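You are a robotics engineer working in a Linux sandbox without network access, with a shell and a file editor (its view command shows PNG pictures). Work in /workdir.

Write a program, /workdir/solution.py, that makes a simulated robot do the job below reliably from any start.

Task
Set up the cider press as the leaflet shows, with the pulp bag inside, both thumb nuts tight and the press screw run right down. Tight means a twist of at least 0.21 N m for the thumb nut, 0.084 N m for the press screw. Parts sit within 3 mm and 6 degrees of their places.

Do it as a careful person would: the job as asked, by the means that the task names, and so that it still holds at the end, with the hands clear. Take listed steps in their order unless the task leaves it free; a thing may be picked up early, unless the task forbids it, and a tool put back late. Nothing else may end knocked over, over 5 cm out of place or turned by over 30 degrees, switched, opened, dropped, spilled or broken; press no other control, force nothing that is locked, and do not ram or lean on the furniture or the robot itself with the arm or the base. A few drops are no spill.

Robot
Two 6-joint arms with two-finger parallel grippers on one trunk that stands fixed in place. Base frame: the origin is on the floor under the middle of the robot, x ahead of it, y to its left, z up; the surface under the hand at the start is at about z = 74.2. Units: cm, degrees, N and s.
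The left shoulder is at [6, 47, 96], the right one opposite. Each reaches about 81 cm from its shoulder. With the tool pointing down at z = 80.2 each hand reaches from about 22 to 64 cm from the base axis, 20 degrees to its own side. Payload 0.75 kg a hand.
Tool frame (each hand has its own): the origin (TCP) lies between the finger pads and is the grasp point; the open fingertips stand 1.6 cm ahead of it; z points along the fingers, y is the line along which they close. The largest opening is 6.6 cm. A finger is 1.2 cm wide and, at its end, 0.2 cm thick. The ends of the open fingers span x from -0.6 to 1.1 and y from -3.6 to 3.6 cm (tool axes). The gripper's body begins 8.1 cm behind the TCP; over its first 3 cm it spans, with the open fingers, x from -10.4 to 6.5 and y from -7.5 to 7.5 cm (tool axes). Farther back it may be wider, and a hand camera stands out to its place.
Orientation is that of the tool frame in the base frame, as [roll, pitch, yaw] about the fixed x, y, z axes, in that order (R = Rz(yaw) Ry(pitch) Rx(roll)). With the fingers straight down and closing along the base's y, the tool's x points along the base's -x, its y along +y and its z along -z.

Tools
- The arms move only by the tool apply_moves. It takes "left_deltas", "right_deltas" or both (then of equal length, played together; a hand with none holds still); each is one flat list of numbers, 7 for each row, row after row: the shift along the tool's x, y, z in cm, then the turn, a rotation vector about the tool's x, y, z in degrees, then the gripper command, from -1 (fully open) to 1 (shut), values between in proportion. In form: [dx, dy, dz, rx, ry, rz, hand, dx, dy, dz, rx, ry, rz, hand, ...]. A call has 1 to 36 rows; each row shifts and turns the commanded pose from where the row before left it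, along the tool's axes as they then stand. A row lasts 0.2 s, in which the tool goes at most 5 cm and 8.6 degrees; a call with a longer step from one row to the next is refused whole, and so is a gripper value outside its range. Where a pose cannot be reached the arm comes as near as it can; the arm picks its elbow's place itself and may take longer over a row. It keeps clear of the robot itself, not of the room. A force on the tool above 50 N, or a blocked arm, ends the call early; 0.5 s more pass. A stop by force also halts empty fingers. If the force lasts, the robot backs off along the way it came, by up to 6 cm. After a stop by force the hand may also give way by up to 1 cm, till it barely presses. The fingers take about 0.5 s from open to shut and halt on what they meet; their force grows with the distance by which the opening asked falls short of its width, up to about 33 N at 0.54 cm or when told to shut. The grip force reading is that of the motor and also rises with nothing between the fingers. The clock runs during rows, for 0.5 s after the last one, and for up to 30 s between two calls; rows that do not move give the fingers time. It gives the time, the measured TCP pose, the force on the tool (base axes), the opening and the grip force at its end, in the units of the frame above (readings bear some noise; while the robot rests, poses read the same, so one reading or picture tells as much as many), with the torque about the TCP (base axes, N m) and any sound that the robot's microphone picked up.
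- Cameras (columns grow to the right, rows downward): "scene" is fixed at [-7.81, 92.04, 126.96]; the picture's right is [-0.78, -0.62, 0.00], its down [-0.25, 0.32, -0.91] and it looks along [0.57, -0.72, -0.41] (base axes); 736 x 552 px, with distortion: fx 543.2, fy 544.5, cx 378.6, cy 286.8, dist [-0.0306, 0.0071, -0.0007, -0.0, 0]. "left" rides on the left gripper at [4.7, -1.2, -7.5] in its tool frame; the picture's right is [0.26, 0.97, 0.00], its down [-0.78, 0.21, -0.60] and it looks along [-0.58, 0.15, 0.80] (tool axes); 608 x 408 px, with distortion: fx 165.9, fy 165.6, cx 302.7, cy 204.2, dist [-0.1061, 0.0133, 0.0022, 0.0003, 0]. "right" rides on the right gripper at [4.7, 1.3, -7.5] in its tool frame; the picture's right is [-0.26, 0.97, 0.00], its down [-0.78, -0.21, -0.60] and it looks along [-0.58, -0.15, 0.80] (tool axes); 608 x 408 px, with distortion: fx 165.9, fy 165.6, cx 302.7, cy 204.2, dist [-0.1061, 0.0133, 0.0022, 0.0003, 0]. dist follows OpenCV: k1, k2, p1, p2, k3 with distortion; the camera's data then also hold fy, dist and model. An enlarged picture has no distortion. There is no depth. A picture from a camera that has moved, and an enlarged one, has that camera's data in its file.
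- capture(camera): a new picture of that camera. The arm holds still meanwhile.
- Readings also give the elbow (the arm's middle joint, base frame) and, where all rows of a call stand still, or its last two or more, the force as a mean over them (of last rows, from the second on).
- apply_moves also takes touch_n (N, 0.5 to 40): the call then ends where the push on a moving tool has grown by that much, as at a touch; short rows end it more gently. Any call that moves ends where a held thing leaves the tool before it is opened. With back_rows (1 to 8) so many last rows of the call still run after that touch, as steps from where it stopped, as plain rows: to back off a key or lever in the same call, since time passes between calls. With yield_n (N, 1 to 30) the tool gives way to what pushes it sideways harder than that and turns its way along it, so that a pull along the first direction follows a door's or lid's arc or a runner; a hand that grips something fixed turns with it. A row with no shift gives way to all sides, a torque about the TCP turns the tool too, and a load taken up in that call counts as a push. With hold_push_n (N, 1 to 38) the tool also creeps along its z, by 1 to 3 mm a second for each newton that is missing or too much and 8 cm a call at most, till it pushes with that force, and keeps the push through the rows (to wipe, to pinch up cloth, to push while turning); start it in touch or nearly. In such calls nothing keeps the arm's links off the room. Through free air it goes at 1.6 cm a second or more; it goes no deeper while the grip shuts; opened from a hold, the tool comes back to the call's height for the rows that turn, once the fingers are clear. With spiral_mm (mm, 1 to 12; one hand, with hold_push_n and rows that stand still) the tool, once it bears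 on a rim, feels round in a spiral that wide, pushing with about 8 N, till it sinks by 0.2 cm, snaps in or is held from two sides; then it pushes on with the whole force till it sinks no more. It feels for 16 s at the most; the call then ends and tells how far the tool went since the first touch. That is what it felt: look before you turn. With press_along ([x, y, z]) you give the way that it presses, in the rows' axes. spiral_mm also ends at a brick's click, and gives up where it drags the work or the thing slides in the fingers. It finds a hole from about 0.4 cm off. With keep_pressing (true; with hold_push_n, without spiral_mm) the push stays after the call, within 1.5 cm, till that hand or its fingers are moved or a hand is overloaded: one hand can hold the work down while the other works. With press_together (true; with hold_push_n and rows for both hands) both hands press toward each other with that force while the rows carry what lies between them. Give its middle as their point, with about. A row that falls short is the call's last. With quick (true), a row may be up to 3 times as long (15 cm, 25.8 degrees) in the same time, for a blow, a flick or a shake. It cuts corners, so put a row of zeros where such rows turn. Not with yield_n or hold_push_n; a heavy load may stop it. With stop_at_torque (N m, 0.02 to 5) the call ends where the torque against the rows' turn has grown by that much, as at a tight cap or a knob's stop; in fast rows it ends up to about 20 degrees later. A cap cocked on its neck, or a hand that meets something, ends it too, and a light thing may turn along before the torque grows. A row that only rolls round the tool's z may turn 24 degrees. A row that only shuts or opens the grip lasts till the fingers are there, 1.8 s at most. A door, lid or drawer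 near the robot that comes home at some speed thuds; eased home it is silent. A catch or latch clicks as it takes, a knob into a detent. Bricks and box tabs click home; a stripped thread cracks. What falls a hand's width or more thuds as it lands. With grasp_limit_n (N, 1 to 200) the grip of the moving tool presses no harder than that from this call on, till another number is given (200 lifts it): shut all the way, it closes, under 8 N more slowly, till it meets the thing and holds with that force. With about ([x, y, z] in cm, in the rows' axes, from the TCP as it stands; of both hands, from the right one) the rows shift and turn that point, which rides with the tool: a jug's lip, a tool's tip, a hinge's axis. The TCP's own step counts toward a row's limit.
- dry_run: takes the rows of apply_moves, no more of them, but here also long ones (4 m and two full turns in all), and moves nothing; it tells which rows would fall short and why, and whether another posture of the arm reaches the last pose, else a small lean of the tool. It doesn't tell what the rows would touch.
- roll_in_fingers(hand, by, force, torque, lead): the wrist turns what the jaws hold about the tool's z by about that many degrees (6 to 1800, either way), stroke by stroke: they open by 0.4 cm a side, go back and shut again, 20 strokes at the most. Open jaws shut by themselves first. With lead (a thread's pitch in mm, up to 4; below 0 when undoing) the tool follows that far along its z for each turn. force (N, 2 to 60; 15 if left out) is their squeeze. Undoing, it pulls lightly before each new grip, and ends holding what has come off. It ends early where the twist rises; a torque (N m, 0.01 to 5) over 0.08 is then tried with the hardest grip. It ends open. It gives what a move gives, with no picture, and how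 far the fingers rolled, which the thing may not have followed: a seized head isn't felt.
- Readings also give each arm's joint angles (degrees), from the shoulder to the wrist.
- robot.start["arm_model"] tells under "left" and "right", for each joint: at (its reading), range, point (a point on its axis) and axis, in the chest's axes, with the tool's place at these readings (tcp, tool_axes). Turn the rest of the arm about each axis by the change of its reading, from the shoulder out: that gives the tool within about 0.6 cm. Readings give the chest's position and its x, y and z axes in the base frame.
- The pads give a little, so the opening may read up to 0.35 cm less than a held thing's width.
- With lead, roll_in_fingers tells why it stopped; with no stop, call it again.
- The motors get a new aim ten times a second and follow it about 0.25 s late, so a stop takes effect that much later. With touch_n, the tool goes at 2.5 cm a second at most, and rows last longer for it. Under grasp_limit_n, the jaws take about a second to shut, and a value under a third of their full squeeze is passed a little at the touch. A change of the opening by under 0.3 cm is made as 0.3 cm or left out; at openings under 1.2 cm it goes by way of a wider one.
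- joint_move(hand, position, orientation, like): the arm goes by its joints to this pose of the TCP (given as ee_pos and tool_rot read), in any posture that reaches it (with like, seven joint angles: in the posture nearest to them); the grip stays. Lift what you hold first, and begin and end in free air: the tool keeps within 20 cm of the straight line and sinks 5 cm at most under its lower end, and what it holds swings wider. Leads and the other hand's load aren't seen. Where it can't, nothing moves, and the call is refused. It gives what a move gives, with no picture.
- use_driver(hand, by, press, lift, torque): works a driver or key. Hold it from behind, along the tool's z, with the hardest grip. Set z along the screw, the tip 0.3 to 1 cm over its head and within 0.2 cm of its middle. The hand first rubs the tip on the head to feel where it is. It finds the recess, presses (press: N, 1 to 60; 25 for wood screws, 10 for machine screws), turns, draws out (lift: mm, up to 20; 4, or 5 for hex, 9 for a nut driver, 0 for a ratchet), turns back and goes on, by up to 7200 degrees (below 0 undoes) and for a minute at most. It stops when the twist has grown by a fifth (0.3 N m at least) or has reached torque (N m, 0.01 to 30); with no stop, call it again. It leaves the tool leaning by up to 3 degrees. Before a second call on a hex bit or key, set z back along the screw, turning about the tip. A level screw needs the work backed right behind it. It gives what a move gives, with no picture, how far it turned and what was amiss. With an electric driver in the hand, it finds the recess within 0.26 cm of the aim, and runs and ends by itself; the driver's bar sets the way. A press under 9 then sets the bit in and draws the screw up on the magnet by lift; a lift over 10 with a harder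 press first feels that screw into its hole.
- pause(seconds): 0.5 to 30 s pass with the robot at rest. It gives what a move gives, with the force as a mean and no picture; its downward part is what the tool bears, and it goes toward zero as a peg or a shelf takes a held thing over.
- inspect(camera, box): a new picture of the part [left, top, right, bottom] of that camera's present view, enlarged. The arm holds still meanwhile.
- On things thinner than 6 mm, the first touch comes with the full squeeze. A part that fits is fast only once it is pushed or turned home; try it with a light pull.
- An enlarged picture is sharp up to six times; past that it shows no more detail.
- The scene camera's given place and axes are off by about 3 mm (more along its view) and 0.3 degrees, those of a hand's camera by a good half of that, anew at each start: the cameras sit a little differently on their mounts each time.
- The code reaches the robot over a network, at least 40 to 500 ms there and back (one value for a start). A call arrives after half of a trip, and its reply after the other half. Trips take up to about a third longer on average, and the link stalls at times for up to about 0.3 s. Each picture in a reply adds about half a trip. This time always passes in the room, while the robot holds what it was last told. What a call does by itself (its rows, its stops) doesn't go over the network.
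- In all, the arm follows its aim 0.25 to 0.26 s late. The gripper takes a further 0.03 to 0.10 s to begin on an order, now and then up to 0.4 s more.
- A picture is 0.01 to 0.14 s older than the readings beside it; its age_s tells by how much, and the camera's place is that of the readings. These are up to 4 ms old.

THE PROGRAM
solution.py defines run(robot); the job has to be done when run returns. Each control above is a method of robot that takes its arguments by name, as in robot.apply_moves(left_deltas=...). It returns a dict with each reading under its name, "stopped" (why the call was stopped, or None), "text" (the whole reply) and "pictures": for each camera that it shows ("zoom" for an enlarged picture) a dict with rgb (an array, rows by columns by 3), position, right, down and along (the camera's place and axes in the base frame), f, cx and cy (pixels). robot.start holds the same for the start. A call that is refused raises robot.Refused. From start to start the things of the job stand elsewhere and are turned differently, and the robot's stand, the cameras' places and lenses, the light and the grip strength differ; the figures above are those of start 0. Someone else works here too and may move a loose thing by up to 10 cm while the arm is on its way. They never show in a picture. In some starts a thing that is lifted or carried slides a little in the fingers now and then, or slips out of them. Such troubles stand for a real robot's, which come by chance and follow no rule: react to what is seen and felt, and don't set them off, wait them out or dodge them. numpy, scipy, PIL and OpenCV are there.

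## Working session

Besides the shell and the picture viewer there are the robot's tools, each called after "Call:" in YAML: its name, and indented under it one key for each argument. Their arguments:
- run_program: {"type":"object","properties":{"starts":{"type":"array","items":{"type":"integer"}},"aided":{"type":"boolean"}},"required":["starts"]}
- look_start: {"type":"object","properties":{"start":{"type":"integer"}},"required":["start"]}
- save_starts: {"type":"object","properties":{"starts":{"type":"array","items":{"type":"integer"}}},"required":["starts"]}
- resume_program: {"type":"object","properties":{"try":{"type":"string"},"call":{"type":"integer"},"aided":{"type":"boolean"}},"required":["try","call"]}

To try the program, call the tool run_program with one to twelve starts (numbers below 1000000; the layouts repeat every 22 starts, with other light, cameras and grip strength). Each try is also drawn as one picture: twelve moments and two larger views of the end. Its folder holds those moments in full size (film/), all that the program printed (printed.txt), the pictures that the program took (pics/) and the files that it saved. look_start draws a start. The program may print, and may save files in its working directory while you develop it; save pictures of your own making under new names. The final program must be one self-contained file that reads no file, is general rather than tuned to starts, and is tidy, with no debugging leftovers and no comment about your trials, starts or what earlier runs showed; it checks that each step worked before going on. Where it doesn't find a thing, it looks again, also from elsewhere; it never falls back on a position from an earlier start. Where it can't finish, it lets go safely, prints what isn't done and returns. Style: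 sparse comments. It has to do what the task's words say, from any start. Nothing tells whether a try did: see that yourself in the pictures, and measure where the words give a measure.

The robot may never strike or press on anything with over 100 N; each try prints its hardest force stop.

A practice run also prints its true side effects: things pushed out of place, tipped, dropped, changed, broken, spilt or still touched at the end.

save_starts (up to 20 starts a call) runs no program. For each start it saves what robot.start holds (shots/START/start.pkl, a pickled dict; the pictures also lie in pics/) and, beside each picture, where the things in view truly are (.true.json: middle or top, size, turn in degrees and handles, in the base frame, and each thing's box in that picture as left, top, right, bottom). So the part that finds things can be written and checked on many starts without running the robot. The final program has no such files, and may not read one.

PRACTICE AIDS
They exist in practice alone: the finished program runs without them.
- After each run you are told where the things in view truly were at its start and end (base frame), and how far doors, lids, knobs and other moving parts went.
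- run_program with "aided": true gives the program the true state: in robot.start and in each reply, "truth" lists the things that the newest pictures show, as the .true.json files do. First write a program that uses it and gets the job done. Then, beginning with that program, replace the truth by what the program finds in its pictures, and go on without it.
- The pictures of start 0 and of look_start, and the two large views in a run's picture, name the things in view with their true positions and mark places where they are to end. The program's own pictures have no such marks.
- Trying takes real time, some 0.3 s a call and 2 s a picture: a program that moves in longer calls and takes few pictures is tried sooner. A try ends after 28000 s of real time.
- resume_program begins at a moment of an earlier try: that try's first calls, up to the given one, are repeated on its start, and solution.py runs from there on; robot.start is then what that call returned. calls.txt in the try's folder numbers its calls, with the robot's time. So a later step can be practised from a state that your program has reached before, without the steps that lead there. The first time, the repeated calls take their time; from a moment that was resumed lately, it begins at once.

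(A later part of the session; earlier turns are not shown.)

Call:
run_program:
  starts: [0,1,4,6,7,8,10,33]
  aided: true

```text
start 0: the program ran to its end; ended at 1842 s after 1114 calls; force stops 0; side effects: none; picture: runs/023_start0/film.png
truly, at the start (base frame, cm): press base middle [60.3, 6.2, 83.4], turned -91.0 degrees; oak stave middle [37.2, -3.8, 80.8], turned -89.0 degrees; oak stave middle [37.3, -9.1, 80.8], turned -89.0 degrees; oak stave middle [37.4, -14.3, 80.8], turned -89.0 degrees; oak stave middle [37.5, -19.6, 80.8], turned -89.0 degrees; oak stave middle [37.7, -24.9, 80.8], turned -89.0 degrees; oak stave middle [44.7, -3.6, 80.8], turned -89.0 degrees; oak stave middle [44.8, -8.9, 80.8], turned -89.0 degrees; oak stave middle [44.9, -14.2, 80.8], turned -89.0 degrees; oak stave middle [45.1, -19.4, 80.8], turned -89.0 degrees; oak stave middle [45.2, -24.7, 80.8], turned -89.0 degrees; top hoop middle [60.3, 52.0, 75.1], turned 32.0 degrees; pulp bag middle [66.6, 29.7, 80.0], turned -49.0 degrees; pressing plate middle [50.4, 32.7, 75.6], turned 7.0 degrees; crossbeam middle [41.3, 33.7, 75.1], turned -88.0 degrees; thumb nut middle [42.4, 10.6, 74.9], turned 137.0 degrees
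truly, at the end (base frame, cm): press base middle [43.3, 18.9, 83.4], turned -91.0 degrees; oak stave middle [39.8, 16.0, 82.3], turned -55.0 degrees; oak stave middle [39.9, 22.1, 82.3], turned 53.0 degrees; oak stave middle [45.7, 23.8, 82.3], turned -18.0 degrees; oak stave middle [49.2, 18.8, 82.3], turned -92.0 degrees; oak stave middle [45.5, 14.0, 82.3], turned -163.0 degrees; oak stave middle [42.4, 14.1, 82.3], turned -19.0 degrees; oak stave middle [38.8, 19.0, 82.3], turned 89.0 degrees; oak stave middle [42.5, 23.8, 82.3], turned 17.0 degrees; oak stave middle [48.2, 21.8, 82.3], turned -55.0 degrees; oak stave middle [48.1, 15.8, 82.3], turned -127.0 degrees; top hoop middle [44.0, 19.0, 87.4], turned -19.0 degrees; pulp bag middle [44.1, 18.9, 82.5], turned -41.0 degrees; pressing plate middle [44.0, 18.8, 87.8], turned -1.0 degrees; crossbeam middle [44.1, 18.8, 90.6], turned -91.0 degrees; thumb nut middle [44.2, 29.7, 91.8], turned -150.0 degrees

start 1: the program ran to its end; ended at 2054 s after 1155 calls; force stops 0; side effects: none; picture: runs/023_start1/film.png
truly, at the start (base frame, cm): press base middle [52.5, 7.9, 82.4], turned -89.0 degrees; oak stave middle [33.3, -12.5, 79.9], turned -98.0 degrees; oak stave middle [32.6, -17.7, 79.9], turned -98.0 degrees; oak stave middle [31.9, -22.8, 79.9], turned -98.0 degrees; oak stave middle [31.2, -28.0, 79.9], turned -98.0 degrees; oak stave middle [30.5, -33.1, 79.9], turned -98.0 degrees; oak stave middle [40.7, -13.5, 79.9], turned -98.0 degrees; oak stave middle [40.0, -18.7, 79.9], turned -98.0 degrees; oak stave middle [39.3, -23.8, 79.9], turned -98.0 degrees; oak stave middle [38.6, -29.0, 79.9], turned -98.0 degrees; oak stave middle [37.9, -34.1, 79.9], turned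 -98.0 degrees; top hoop middle [53.6, 55.7, 74.3], turned 44.0 degrees; pulp bag middle [58.7, 27.2, 79.1], turned -85.0 degrees; pressing plate middle [47.2, 32.5, 74.7], turned 85.0 degrees; crossbeam middle [33.4, 32.3, 74.3], turned 102.0 degrees; thumb nut middle [32.3, 14.9, 74.1], turned -19.0 degrees
truly, at the end (base frame, cm): press base middle [38.1, 15.4, 82.4], turned -81.0 degrees; oak stave middle [35.1, 11.9, 81.4], turned -46.0 degrees; oak stave middle [34.2, 17.8, 81.4], turned -117.0 degrees; oak stave middle [39.7, 20.3, 81.4], turned -10.0 degrees; oak stave middle [43.8, 16.3, 81.4], turned -81.0 degrees; oak stave middle [41.1, 10.9, 81.4], turned 27.0 degrees; oak stave middle [38.0, 10.5, 81.4], turned -10.0 degrees; oak stave middle [33.7, 14.7, 81.4], turned -81.0 degrees; oak stave middle [36.5, 20.1, 81.4], turned 27.0 degrees; oak stave middle [42.4, 19.0, 81.4], turned -46.0 degrees; oak stave middle [43.3, 13.2, 81.4], turned -116.0 degrees; top hoop middle [38.6, 15.4, 86.4], turned -17.0 degrees; pulp bag middle [38.6, 15.4, 81.5], turned -105.0 degrees; pressing plate middle [38.7, 15.4, 86.8], turned 21.0 degrees; crossbeam middle [38.8, 15.5, 89.5], turned 98.0 degrees; thumb nut middle [37.2, 26.0, 90.8], turned 3.0 degrees
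the plate is not where it was.
the plate slipped from the left hand.
the nut slipped from the left hand.

start 4: the program ran to its end; ended at 1947 s after 1218 calls; force stops 0; side effects: none; picture: runs/023_start4/film.png
truly, at the start (base frame, cm): press base middle [46.7, -2.8, 84.7], turned -91.0 degrees; oak stave middle [26.7, -26.6, 82.0], turned -85.0 degrees; oak stave middle [27.2, -32.4, 82.0], turned -85.0 degrees; oak stave middle [27.7, -38.1, 82.0], turned -85.0 degrees; oak stave middle [28.2, -43.8, 82.0], turned -85.0 degrees; oak stave middle [28.7, -49.5, 82.0], turned -85.0 degrees; oak stave middle [34.9, -26.0, 82.0], turned -85.0 degrees; oak stave middle [35.4, -31.7, 82.0], turned -85.0 degrees; oak stave middle [35.8, -37.4, 82.0], turned -85.0 degrees; oak stave middle [36.3, -43.1, 82.0], turned -85.0 degrees; oak stave middle [36.8, -48.8, 82.0], turned -85.0 degrees; top hoop middle [46.6, 34.9, 75.8], turned 5.0 degrees; pulp bag middle [59.6, 17.7, 81.1], turned -82.0 degrees; pressing plate middle [45.3, 19.5, 76.3], turned -93.0 degrees; crossbeam middle [33.1, 30.6, 75.8], turned 85.0 degrees; thumb nut middle [31.0, 4.8, 75.5], turned -114.0 degrees
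truly, at the end (base frame, cm): press base middle [34.4, 13.0, 84.7], turned -106.0 degrees; oak stave middle [29.9, 10.8, 83.6], turned -70.0 degrees; oak stave middle [31.7, 17.2, 83.6], turned 38.0 degrees; oak stave middle [38.4, 17.5, 83.6], turned -34.0 degrees; oak stave middle [40.6, 11.3, 83.6], turned -106.0 degrees; oak stave middle [35.5, 7.2, 83.6], turned 2.0 degrees; oak stave middle [32.1, 8.1, 83.6], turned -34.0 degrees; oak stave middle [29.9, 14.3, 83.6], turned -106.0 degrees; oak stave middle [35.0, 18.4, 83.6], turned 2.0 degrees; oak stave middle [40.4, 14.7, 83.6], turned -70.0 degrees; oak stave middle [38.7, 8.4, 83.6], turned -142.0 degrees; top hoop middle [35.3, 12.9, 89.1], turned -26.0 degrees; pulp bag middle [35.4, 12.9, 83.8], turned -103.0 degrees; pressing plate middle [35.2, 12.8, 89.5], turned -177.0 degrees; crossbeam middle [35.2, 12.7, 92.6], turned 75.0 degrees; thumb nut middle [32.0, 1.5, 93.9], turned -124.0 degrees
the stave does not go in.
the left arm was stopped.
the left arm was stopped.

start 6: the program ran to its end; ended at 1819 s after 952 calls; force stops 0; side effects: none; picture: runs/023_start6/film.png
truly, at the start (base frame, cm): press base middle [51.4, 2.2, 82.7], turned -104.0 degrees; oak stave middle [35.1, -22.6, 80.1], turned -97.0 degrees; oak stave middle [34.4, -27.8, 80.1], turned -97.0 degrees; oak stave middle [33.7, -32.9, 80.1], turned -97.0 degrees; oak stave middle [33.0, -38.1, 80.1], turned -97.0 degrees; oak stave middle [32.4, -43.3, 80.1], turned -97.0 degrees; oak stave middle [42.5, -23.6, 80.1], turned -97.0 degrees; oak stave middle [41.8, -28.7, 80.1], turned -97.0 degrees; oak stave middle [41.1, -33.9, 80.1], turned -97.0 degrees; oak stave middle [40.4, -39.1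, 80.1], turned -97.0 degrees; oak stave middle [39.8, -44.3, 80.1], turned -97.0 degrees; top hoop middle [54.2, 41.3, 74.5], turned 59.0 degrees; pulp bag middle [56.0, 26.7, 79.3], turned -90.0 degrees; pressing plate middle [38.8, 37.8, 74.9], turned 94.0 degrees; crossbeam middle [28.5, 31.9, 74.5], turned -86.0 degrees; thumb nut middle [34.3, 13.6, 74.3], turned -140.0 degrees
truly, at the end (base frame, cm): press base middle [34.7, 10.0, 82.7], turned -110.0 degrees; oak stave middle [30.5, 8.4, 81.6], turned 106.0 degrees; oak stave middle [32.6, 14.0, 81.6], turned 34.0 degrees; oak stave middle [38.6, 13.8, 81.6], turned -38.0 degrees; oak stave middle [40.3, 8.0, 81.6], turned -111.0 degrees; oak stave middle [35.3, 4.8, 81.6], turned 178.0 degrees; oak stave middle [32.3, 5.7, 81.6], turned -37.0 degrees; oak stave middle [30.6, 11.5, 81.6], turned 70.0 degrees; oak stave middle [35.7, 14.9, 81.6], turned -2.0 degrees; oak stave middle [40.4, 11.2, 81.6], turned -74.0 degrees; oak stave middle [38.3, 5.5, 81.6], turned -146.0 degrees; top hoop middle [35.4, 9.9, 86.6], turned 10.0 degrees; pulp bag middle [35.6, 9.8, 81.8], turned -159.0 degrees; pressing plate middle [35.5, 9.9, 87.0], turned 103.0 degrees; crossbeam middle [35.5, 9.8, 89.8], turned -110.0 degrees; thumb nut middle [31.7, -0.3, 91.1], turned -137.0 degrees

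start 7: the program ran to its end; ended at 326 s after 180 calls; force stops 0; side effects: none; picture: runs/023_start7/film.png
truly, at the start (base frame, cm): press base middle [46.3, -2.0, 82.9], turned -87.0 degrees; oak stave middle [30.8, -21.7, 80.4], turned -92.0 degrees; oak stave middle [30.6, -26.9, 80.4], turned -92.0 degrees; oak stave middle [30.4, -32.2, 80.4], turned -92.0 degrees; oak stave middle [30.3, -37.4, 80.4], turned -92.0 degrees; oak stave middle [30.1, -42.6, 80.4], turned -92.0 degrees; oak stave middle [38.3, -22.0, 80.4], turned -92.0 degrees; oak stave middle [38.1, -27.2, 80.4], turned -92.0 degrees; oak stave middle [37.9, -32.4, 80.4], turned -92.0 degrees; oak stave middle [37.7, -37.6, 80.4], turned -92.0 degrees; oak stave middle [37.5, -42.9, 80.4], turned -92.0 degrees; top hoop middle [52.3, 40.2, 74.7], turned 111.0 degrees; pulp bag middle [62.6, 18.9, 79.6], turned -89.0 degrees; pressing plate middle [49.2, 23.7, 75.2], turned -44.0 degrees; crossbeam middle [31.6, 18.4, 74.7], turned 92.0 degrees; thumb nut middle [30.0, -3.3, 74.5], turned -147.0 degrees
truly, at the end (base frame, cm): press base middle [35.2, 7.6, 82.9], turned -108.0 degrees; oak stave middle [30.8, -21.7, 80.4], turned -92.0 degrees; oak stave middle [30.6, -26.9, 80.4], turned -92.0 degrees; oak stave middle [30.4, -32.2, 80.4], turned -92.0 degrees; oak stave middle [30.3, -37.4, 80.4], turned -92.0 degrees; oak stave middle [30.1, -42.6, 80.4], turned -92.0 degrees; oak stave middle [38.3, -22.0, 80.4], turned -92.0 degrees; oak stave middle [38.1, -27.2, 80.4], turned -92.0 degrees; oak stave middle [37.9, -32.4, 80.4], turned -92.0 degrees; oak stave middle [37.7, -37.6, 80.4], turned -92.0 degrees; oak stave middle [37.5, -42.9, 80.4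], turned -92.0 degrees; top hoop middle [52.3, 40.2, 74.7], turned 111.0 degrees; pulp bag middle [62.6, 18.9, 79.6], turned -89.0 degrees; pressing plate middle [49.2, 23.7, 75.2], turned -44.0 degrees; crossbeam middle [43.8, 52.1, 74.7], turned -179.0 degrees; thumb nut middle [40.7, 38.2, 74.5], turned -106.0 degrees
the base cannot be brought within reach.
the base cannot be brought within reach.
the base cannot be brought within reach.
the base cannot be brought within reach.
FAILED tow

start 8: the program ran to its end; ended at 2196 s after 1152 calls; force stops 0; side effects: none; picture: runs/023_start8/film.png
truly, at the start (base frame, cm): press base middle [60.0, 6.8, 84.0], turned 91.0 degrees; oak stave middle [35.1, -13.8, 81.3], turned -81.0 degrees; oak stave middle [36.0, -19.5, 81.3], turned -81.0 degrees; oak stave middle [36.9, -25.2, 81.3], turned -81.0 degrees; oak stave middle [37.8, -30.8, 81.3], turned -81.0 degrees; oak stave middle [38.7, -36.5, 81.3], turned -81.0 degrees; oak stave middle [43.1, -12.6, 81.3], turned -81.0 degrees; oak stave middle [44.0, -18.2, 81.3], turned -81.0 degrees; oak stave middle [44.9, -23.9, 81.3], turned -81.0 degrees; oak stave middle [45.8, -29.5, 81.3], turned -81.0 degrees; oak stave middle [46.7, -35.2, 81.3], turned -81.0 degrees; top hoop middle [56.5, 47.1, 75.1], turned 155.0 degrees; pulp bag middle [59.3, 29.3, 80.4], turned -88.0 degrees; pressing plate middle [34.4, 20.5, 75.6], turned 131.0 degrees; crossbeam middle [34.5, 45.2, 75.1], turned -79.0 degrees; thumb nut middle [43.8, 9.4, 74.8], turned 12.0 degrees
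truly, at the end (base frame, cm): press base middle [41.8, 14.4, 84.0], turned 68.0 degrees; oak stave middle [35.6, 13.3, 82.9], turned -76.0 degrees; oak stave middle [38.0, 19.5, 82.9], turned 32.0 degrees; oak stave middle [44.7, 19.0, 82.9], turned -40.0 degrees; oak stave middle [46.3, 12.6, 82.9], turned -112.0 degrees; oak stave middle [40.7, 9.0, 82.9], turned -4.0 degrees; oak stave middle [37.5, 10.3, 82.9], turned -40.0 degrees; oak stave middle [35.9, 16.8, 82.9], turned 69.0 degrees; oak stave middle [41.4, 20.3, 82.9], turned -4.0 degrees; oak stave middle [46.5, 16.1, 82.9], turned -75.0 degrees; oak stave middle [44.1, 9.9, 82.9], turned -148.0 degrees; top hoop middle [40.9, 14.7, 88.4], turned 125.0 degrees; pulp bag middle [41.2, 14.5, 83.1], turned -121.0 degrees; pressing plate middle [41.1, 14.7, 88.9], turned 81.0 degrees; crossbeam middle [41.2, 14.7, 91.9], turned -112.0 degrees; thumb nut middle [36.7, 3.7, 93.3], turned -110.0 degrees
the nut is not where it was.
the screw slipped from the right hand.
the screw is not to be found.
the screw is not to be found.
the screw is not to be found.
FAILED screw

start 10: the program ran to its end; ended at 3076 s after 1523 calls; force stops 0; side effects: none; picture: runs/023_start10/film.png
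truly, at the start (base frame, cm): press base middle [54.9, 0.9, 83.4], turned -91.0 degrees; oak stave middle [30.0, -15.4, 80.7], turned -89.0 degrees; oak stave middle [30.1, -21.1, 80.7], turned -89.0 degrees; oak stave middle [30.3, -26.8, 80.7], turned -89.0 degrees; oak stave middle [30.4, -32.5, 80.7], turned -89.0 degrees; oak stave middle [30.5, -38.2, 80.7], turned -89.0 degrees; oak stave middle [38.2, -15.2, 80.7], turned -89.0 degrees; oak stave middle [38.3, -20.9, 80.7], turned -89.0 degrees; oak stave middle [38.4, -26.6, 80.7], turned -89.0 degrees; oak stave middle [38.5, -32.3, 80.7], turned -89.0 degrees; oak stave middle [38.6, -38.0, 80.7], turned -89.0 degrees; top hoop middle [48.7, 46.5, 74.5], turned 175.0 degrees; pulp bag middle [61.6, 22.1, 79.8], turned 105.0 degrees; pressing plate middle [42.1, 25.7, 74.9], turned -18.0 degrees; crossbeam middle [27.3, 18.3, 74.5], turned -95.0 degrees; thumb nut middle [35.4, 11.8, 74.2], turned 174.0 degrees
truly, at the end (base frame, cm): press base middle [39.1, 16.1, 83.4], turned -99.0 degrees; oak stave middle [34.9, 13.4, 82.3], turned -63.0 degrees; oak stave middle [36.0, 20.0, 82.3], turned 45.0 degrees; oak stave middle [42.5, 20.9, 82.3], turned -27.0 degrees; oak stave middle [45.5, 15.0, 82.3], turned -99.0 degrees; oak stave middle [40.6, 10.5, 82.3], turned -172.0 degrees; oak stave middle [37.3, 10.9, 82.3], turned -27.0 degrees; oak stave middle [34.4, 16.8, 82.3], turned 81.0 degrees; oak stave middle [39.1, 21.5, 82.3], turned 9.0 degrees; oak stave middle [45.0, 18.5, 82.3], turned -64.0 degrees; oak stave middle [43.9, 11.9, 82.3], turned -135.0 degrees; top hoop middle [39.9, 15.9, 87.8], turned 135.0 degrees; pulp bag middle [39.7, 15.9, 82.4], turned 145.0 degrees; pressing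 plate middle [39.9, 16.0, 88.2], turned 41.0 degrees; crossbeam middle [40.0, 16.0, 90.9], turned -100.0 degrees; thumb nut middle [38.1, 4.3, 92.6], turned -37.0 degrees
the beam slipped from the left hand.
the screw does not come tight.
the screw is not where it was.
the screw is not to be found.
the screw is not to be found.
FAILED screw

start 33: the program ran to its end; ended at 1902 s after 1131 calls; force stops 0; side effects: none; picture: runs/023_start33/film.png
truly, at the start (base frame, cm): press base middle [51.3, 2.7, 83.5], turned -82.0 degrees; oak stave middle [31.8, -19.9, 80.9], turned -82.0 degrees; oak stave middle [32.5, -25.3, 80.9], turned -82.0 degrees; oak stave middle [33.2, -30.7, 80.9], turned -82.0 degrees; oak stave middle [33.9, -36.1, 80.9], turned -82.0 degrees; oak stave middle [34.6, -41.5, 80.9], turned -82.0 degrees; oak stave middle [39.5, -18.9, 80.9], turned -82.0 degrees; oak stave middle [40.2, -24.3, 80.9], turned -82.0 degrees; oak stave middle [40.9, -29.7, 80.9], turned -82.0 degrees; oak stave middle [41.6, -35.1, 80.9], turned -82.0 degrees; oak stave middle [42.3, -40.4, 80.9], turned -82.0 degrees; top hoop middle [52.8, 41.9, 75.0], turned 38.0 degrees; pulp bag middle [56.8, 25.1, 80.1], turned 139.0 degrees; pressing plate middle [31.7, 15.5, 75.5], turned -14.0 degrees; crossbeam middle [36.6, 46.7, 75.0], turned 87.0 degrees; thumb nut middle [29.3, -0.3, 74.8], turned -78.0 degrees
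truly, at the end (base frame, cm): press base middle [32.5, 13.3, 83.5], turned -82.0 degrees; oak stave middle [29.5, 9.7, 82.5], turned -46.0 degrees; oak stave middle [28.6, 15.9, 82.5], turned -118.0 degrees; oak stave middle [34.3, 18.7, 82.5], turned -10.0 degrees; oak stave middle [38.6, 14.2, 82.5], turned -82.0 degrees; oak stave middle [35.6, 8.7, 82.5], turned -154.0 degrees; oak stave middle [32.4, 8.2, 82.5], turned 170.0 degrees; oak stave middle [28.1, 12.7, 82.5], turned 98.0 degrees; oak stave middle [31.0, 18.2, 82.5], turned 26.0 degrees; oak stave middle [37.1, 17.1, 82.5], turned -47.0 degrees; oak stave middle [38.0, 10.9, 82.5], turned -118.0 degrees; top hoop middle [33.2, 13.3, 87.7], turned -4.0 degrees; pulp bag middle [33.4, 13.4, 82.6], turned -180.0 degrees; pressing plate middle [33.4, 13.4, 88.1], turned -13.0 degrees; crossbeam middle [33.3, 13.3, 91.0], turned -82.0 degrees; thumb nut middle [34.8, 2.4, 92.3], turned -143.0 degrees
the stave slipped from the right hand.
```

```bash
cd /workdir && ls runs | tail -12 && wc -l src/*.py && cat dev/lg.sh && cat dev/m_b.py
```

```text
022_start4
022_start5
022_start6
022_start9
023_start0
023_start1
023_start10
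023_start33
023_start4
023_start6
023_start7
023_start8
    99 src/a_geom.py
   115 src/b_solid.py
   164 src/c_view.py
   118 src/d_parts.py
   192 src/e_belief.py
   274 src/f_arm.py
   161 src/g_find.py
   326 src/h_bench.py
   473 src/i_hands.py
   263 src/j_job.py
  2185 total
#!/bin/bash
# lg.sh run from-pattern [grep -v pattern] [width]
sed -n "/$2/,\$p" /workdir/runs/$1/log.txt | grep '^#' | sed 's/dq .* F/F/; s/array//g; s/  */ /g; s/\[ /[/g; s/ \]/]/g; s/\([0-9]\.[0-9][0-9][0-9]\)[0-9]*/\1/g; s/; the commanded pose is now the measured one//; s/Traceback.*//' | grep -v "${3:-^$}" | cut -c1-${4:-230}
N=int(os.getcwd().split('start')[-1].split('_')[0]) if 'start' in os.getcwd() else -1
TRIES=4
```

```bash
cd /workdir && cat src/j_job.py
```

```text
# ---------------------------------------------------------------- the job

BASKET_TOP = POCKET_FLOOR + STAVE_LENGTH + 0.23
BAG_LEVEL, PLATE_LEVEL = 2.6, 12.55
# For a seated part: the share of its edges that shows, and how far it may seem aside, proud and askew.
SEATS = {"stave": (0.7, 0.4, 0.4, 4), "hoop": (0.75, 0.17, 0.25, 2.2), "bag": (0.4, 0.8, 0.9, 6),
         "plate": (0.6, 0.17, 0.35, 4.5), "beam": (0.7, 0.3, 0.3, 2)}
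NUT_TORQUE, SCREW_TORQUE = 0.21, 0.084


class Job(Hands):
    def __init__(self, robot):
        super().__init__(robot)
        self.failures, self.friction = dict.fromkeys(self.staves, 0), 0.03

    def lack(self, T):
        """Centimetres by which the left arm falls short of the work on a base at T."""
        points = [*circle(5.33, 10, RING_TOP + STAVE_LENGTH + 1), (-POST, 0, STUD_TOP + 3), (POST, 0, STUD_TOP + 3),
                  (0, 0, POST_TOP + 2.8 + SCREW_LENGTH)]
        return -min(map(self.left.stretch, at(T, np.array(points) * self.scale)))

    def make_room(self):
        """Moves the nuts out of the middle of the table and draws the base there."""
        for nut in sorted(self.nuts, key=lambda nut: -nut.point()[1]) * 2:
            move = nut.point()[1] < 32 and (self.spot_for(nut, self.left, GRIPS["nut"], distances(right_of(34)))
                                            or self.spot_for(nut, self.left, HANDLES["nut"][:3]))
            if move:
                self.shift_part(*move)
        self.tow(self.lack)
        apart = distances(self.base.body()) - 5
        for nut in self.nuts:
            move = apart[cells(nut.point())] < 3 and self.spot_for(nut, self.left, GRIPS["nut"], apart)
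            if move:
                self.shift_part(*move)

    def place(self, seat):
        return self.base.pose() @ self.base.sized(seat)

    def tap(self, part, point):
        """Presses on a point of the part with the shut fingers."""
        left = self.left
        left.fingers(0)
        poses = [frame(left.aimed(point, tilt, 0, roll), point) @ shift(-0.2, 0, -1.65) for tilt in (0, 15) for roll in about(90, 30)]
        T = max(poses, key=lambda T: self.merit(left, moved(T, 2 * UP)))
        self.travel(left, moved(T, 2.5 * UP))
        self.close_in(left, moved(T, 0.8 * UP), tolerance=0.15)
        left.glide(moved(T, -2 * UP), 0.5, free=False, touch_n=12)
        log("tap", part.name, (left.pose() - T)[2, 3], left.force)
        left.glide(left.within(moved(T, 4 * UP)), 1.5)
        left.fingers(4)

    def centre(self, part, seat, beyond):
        """Draws a part to the middle of its seat, and this far on, by shutting the fingers where they would hold it there."""
        left, way = self.left, unit(flat(self.place(seat)[:3, 3] - part.point()))
        opening = min(GRIPS[part.name][0].width * self.scale + 3, 6.6)
        holds = [frame(rz(heading(way) + a), beyond * way) @ grip.pose(self.scale) for grip in GRIPS[part.name] for a in (-90, 90)]
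        G = max((G for G in holds if G[:3, 3] @ way < 1),
                key=lambda G: self.merit(left, moved(G, self.place(seat)[:3, 3]), [part, *self.staves], opening) - 3 * G[2, 2])
        left.grip = 1 - opening / 3.3
        self.travel(left, moved(G, self.place(seat)[:3, 3] + 4 * UP))
        self.sight(left, part, JOGGED)
        self.close_in(left, moved(G, self.place(seat)[:3, 3] + 2.2 * UP), tolerance=0.2)
        self.close_in(left, moved(G, self.place(seat)[:3, 3]), (0, 0, 1), 0.06)
        left.fingers(0, 10)
        left.fingers(opening)
        left.glide(left.within(moved(left.pose(), 4 * UP)), 1.5)

    def misfit(self, part, seat):
        """How far the part is beside its seat and above it, and by how many degrees it is askew."""
        T = inv(self.base.pose()) @ part.pose()
        likes = part.likes(2 * (not part.period or part is self.screw))
        d = min((gap(self.base.sized(seat), T @ like) for like in likes), key=lambda d: norm(d[3:]))
        return np.array([norm(d[:2]), abs(d[2]), norm(d[3:])])

    def at_seat(self, part, seat):
        return part.known and part.parent not in self.belief.arms and (self.misfit(part, seat) < (1, 1.3, 11)).all()

    def measure(self, part, seat):
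        """Finds how a part lies that was left at its seat; the hoop may ride on the staves."""
        left, base, left_at, loose = self.left, self.base, part.pose(), part in (self.hoop, self.plate)
        rides = ((0.3, 0.4, 4), (0.8, 0.7, 8), (1.7, 0.4, 20)) * (part is self.hoop)
        guesses = [0] + [np.r_[aside * bearing(a) + rise * UP, tilt * bearing(a + 90)]
                         for aside, rise, tilt in rides for a in range(0, 360, 45)]
        for from_afar in (False, True)[loose:]:
            part.put(base, base.sized(seat), ASKEW if loose else 1.5 * SEATED)
            if from_afar:
                self.travel(left, self.viewpoint(left, part))
            view = left.picture(base.body(), 5) if loose else left.picture(part.body(), 30)
            share = self.belief.best_fit(left, view, [part, base], part.slot, guesses)
            likeness = Sight(left, view).likeness(left, [part])
            log("check_seat", part.name, int(from_afar), share, likeness, self.misfit(part, seat))
            if share > SEATS[part.name][0] and likeness > 0.05:
                return
        part.known = False
        self.find_again(part, [left_at])

    def settle(self, part, seat, tops):
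        """Checks the part in its seat, presses it home on the highest of its tops and centres it."""
        limits = np.array(SEATS[part.name][1:])
        for attempt in range(7):
            self.measure(part, seat)
            aside, proud, askew = misfit = self.misfit(part, seat)
            if (misfit < limits * (1 + 0.25 * max(attempt - 2, 0))).all():
                if part.parent is not self.base:
                    part.put(self.base, self.base.sized(seat), SEATED)
                return
            if not self.at_seat(part, seat):
                break
            if part in (self.hoop, self.plate) and (proud < limits[1] and askew < limits[2] or askew > 6 and attempt % 2):
                self.centre(part, seat, 0.4 * (askew > 6))
            else:
                self.tap(part, max((part.point(*top) for top in tops), key=lambda p: p[2]))
        raise Trouble(f"the {part.name} is not in its seat")

    def mount(self, part, seat, mouth, tops, marks=(), push=0.4, fall=0.0):
        """Takes the part to its seat on the base, which it enters at the height of the mouth; it may slide the last way alone."""
        if not self.at_seat(part, seat):
            goal, depth = seat @ shift(z=fall), (mouth - seat[2, 3] - fall) * self.scale
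            self.fetch(part, self.place(goal), depth + 1.5)
            self.lower(self.left, part, lambda: self.place(goal), depth, [self.base, *marks], push)
            self.let_go(self.left, part, self.base, 4 * SEATED)
        self.settle(part, seat, tops)

    def fit_stave(self, pocket):
        """Takes a stray stave before those in the rack, and those from the right; one that has proved hard comes last."""
        stave = min(self.failures, key=lambda s: (s not in self.left.load() + self.right.load(), self.failures[s] // 2,
                                                  s.parent is self.rack, round(s.start[0, 3] / 2) * self.rack.pose()[1, 0]))
        try:
            self.mount(stave, pocket @ shift(z=POCKET_FLOOR), RING_TOP, [(0, 0, 0), (0, 0, STAVE_LENGTH)])
        except Trouble as trouble:
            self.failures[stave] += not isinstance(trouble, Dropped) and stave.parent is not self.base
            raise
        del self.failures[stave]

    def tighten(self, torque):
        """Turns on by degrees with the hardest grip; tells whether the part bears the torque, with some to spare."""
        left, wanted, felt = self.left, 1.3 * torque + 0.04 + self.friction, [0]
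        left.fingers(0)
        while min(felt[-2:]) < wanted and len(felt) < (30 if max(felt) > torque else 10) and left.command[5] < 171:
            left.roll(left.command[5] + np.clip((wanted - left.torque) / 0.06, 0.6, 2))
            log("probe", left.command[5] - left.q[5], left.q[5], left.torque)
            felt.append(left.torque)
        left.roll(left.q[5] + left.play[5])
        return min(felt[-2:]) >= wanted or np.median(felt[-9:]) > 1.15 * torque + 0.02 + self.friction

    def take_again(self, part, lowest):
        """Grips a part on its thread anew, with the wrist turned back."""
        left, grip = self.left, GRIPS[part.name][0]
        G, left.grip = grip.pose(self.scale), 1 - grip.opening(self.scale) / 3.3
        part.relabel(self.best_turn(left, part, part.pose(), G, grip.opening(self.scale), roll=-150)[1])
        if norm((part.pose() @ G - left.pose())[:3, 3]) > 4:
            self.travel(left, moved(part.pose() @ G, 2.5 * UP))
        else:
            left.roll(left.joints_for(part.pose() @ G)[5])
            self.friction += 0.3 * (abs(left.torque) - self.friction)
        self.sight(left, part, JOGGED, [self.beam])
        log("height", part.local()[:3, 3] / self.scale, self.friction)
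        self.close_in(left, moved(part.pose() @ G, max(lowest * self.scale - part.local()[2, 3], 0) * UP), tolerance=0.1)
        self.shut_on(left, part, grip.width)
        left.glide(moved(left.pose(), -0.15 * UP), 1.0, free=False)

    def run_down(self, part, x, mouth, lowest, length, rim, torque):
        """Enters the part's tip, this far below it, in its thread, and turns it down until it bears the torque."""
        left, base, grip = self.left, self.base, GRIPS[part.name][0]
        seat = shift(x, 0, mouth - 0.6 + length)
        if not (part.known and part.parent not in self.belief.arms and (self.misfit(part, seat) < (0.7, 3, 8)).all()):
            self.fetch(part, self.place(seat))
            self.park(self.right)
            self.lower(left, part, lambda: self.place(seat), 0.6, [base, self.beam], 0.3, -length * self.scale * UP, -150, rim)
        part.put(base, inv(base.pose()) @ part.pose(), SEATED)
        for count in range(30):
            if left.grip < 1:
                self.take_again(part, lowest)
            hold = inv(left.pose()) @ part.pose()
            stopped = left.roll(155, 12, stop_at_torque=0.12, grasp_limit_n=16)
            log("stroke", part.name, count, stopped, left.q[5], left.torque, left.opening, left.force, left.pose()[:3, 3])
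            tight = (stopped or left.torque > 0.12) and self.tighten(torque)
            now = inv(base.pose()) @ left.pose() @ hold
            part.put(base, frame(rz(heading(now[:3, 0])), [x * self.scale, 0, now[2, 3]]),
                     [0.04, 0.04, 0.15, 0.5, 0.5, 8 * (part.period > 0)])
            left.fingers(grip.opening(self.scale))
            left.glide(left.within(moved(left.pose(), 2.4 * UP)), 1.5)
            if tight:
                self.sight(left, part, JOGGED, [self.beam])
                log("tight at", part.local()[2, 3] / self.scale - lowest)
                return
        raise Trouble(f"the {part.name} does not come tight")

    def steps(self):
        yield "finding the base", self.calibrate
        yield "finding the kit", self.find_kit
        yield "drawing the base within reach", self.make_room
        for k, pocket in enumerate(POCKETS):
            yield f"stave {k + 1}", self.fit_stave, pocket
        yield ("the hoop", self.mount, self.hoop, shift(z=BASKET_TOP - HOOP_HEIGHT), BASKET_TOP - 0.23,
               circle(5.6, 12, HOOP_HEIGHT), (), 0.1, 1.05)
        yield "the pulp bag", self.mount, self.bag, shift(z=BAG_LEVEL), BASKET_TOP, [(0, 0, 11.87)], [self.hoop], 0.15
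        yield "the plate", self.mount, self.plate, shift(z=PLATE_LEVEL), BASKET_TOP, circle(1.5, 6, PLATE_HEIGHT), [self.hoop], 0
        yield "the beam", self.mount, self.beam, shift(z=POST_TOP), STUD_TOP, circle(8, 2, BEAM_HEIGHT)
        for k, x in enumerate((POST, -POST)):
            yield f"thumb nut {k + 1}", self.run_down, self.nuts[k], x, STUD_TOP, POST_TOP + BEAM_HEIGHT, 0, 0.9, NUT_TORQUE
        yield ("the press screw", self.run_down, self.screw, 0, POST_TOP + 1.84, PLATE_LEVEL + PLATE_HEIGHT + SCREW_LENGTH,
               SCREW_LENGTH, 1.15, SCREW_TORQUE)
        yield "clearing the hands", self.free_hands

    def free_hands(self):
        """Lets go of what stands firm, draws both hands back and sets down what they carry."""
        arms = sorted(self.belief.arms, key=lambda arm: len(arm.load()))
        for arm in arms:
            if arm.grip == 1 and not arm.load():
                arm.fingers(arm.opening + 1.3)
        for arm in arms:
            try:
                if self.bag not in arm.load():
                    self.park(arm)
            except Trouble:
                arm.glide(arm.within(moved(arm.pose() @ shift(z=-3), 6 * UP)), 1.5)
                self.park(arm)
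        if self.back < np.inf and not self.base.known:
            self.find_again(self.base)
        for arm in arms:
            for part in arm.load():
                move = self.spot_for(part, arm, self.handles(part))
                if move:
                    self.shift_part(*move)

    def recover(self):
        self.free_hands()
        if self.back < np.inf:
            self.travel(self.left, self.viewpoint(self.left, self.base))
            self.sight(self.left, self.base)
            for part in (self.rack, self.hoop, self.bag, self.plate, self.beam, *self.nuts, self.screw):
                if not part.known:
                    self.find_again(part)
            if self.aboard(self.base):
                self.tow(lambda T: self.lack(T) - 1)

    def persist(self, step, *arguments, tries=12):
        """Does a step, and after a mishap puts things right and begins it again; tells whether it is done."""
        for attempt in range(tries):
            try:
                if attempt:
                    self.recover()
                step(*arguments)
                return True
            except Exception as mishap:
                log("MISHAP", mishap)
                print(f"{mishap}.")
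        return False


def run(robot):
    job = Job(robot)
    steps = list(job.steps())
    while steps and job.persist(*steps[0][1:]):
        steps.pop(0)
    if steps:
        job.persist(job.free_hands, tries=1)
        print("Not done:", ", ".join(step[0] for step in steps))
    else:
        print("The press is set up.")
```

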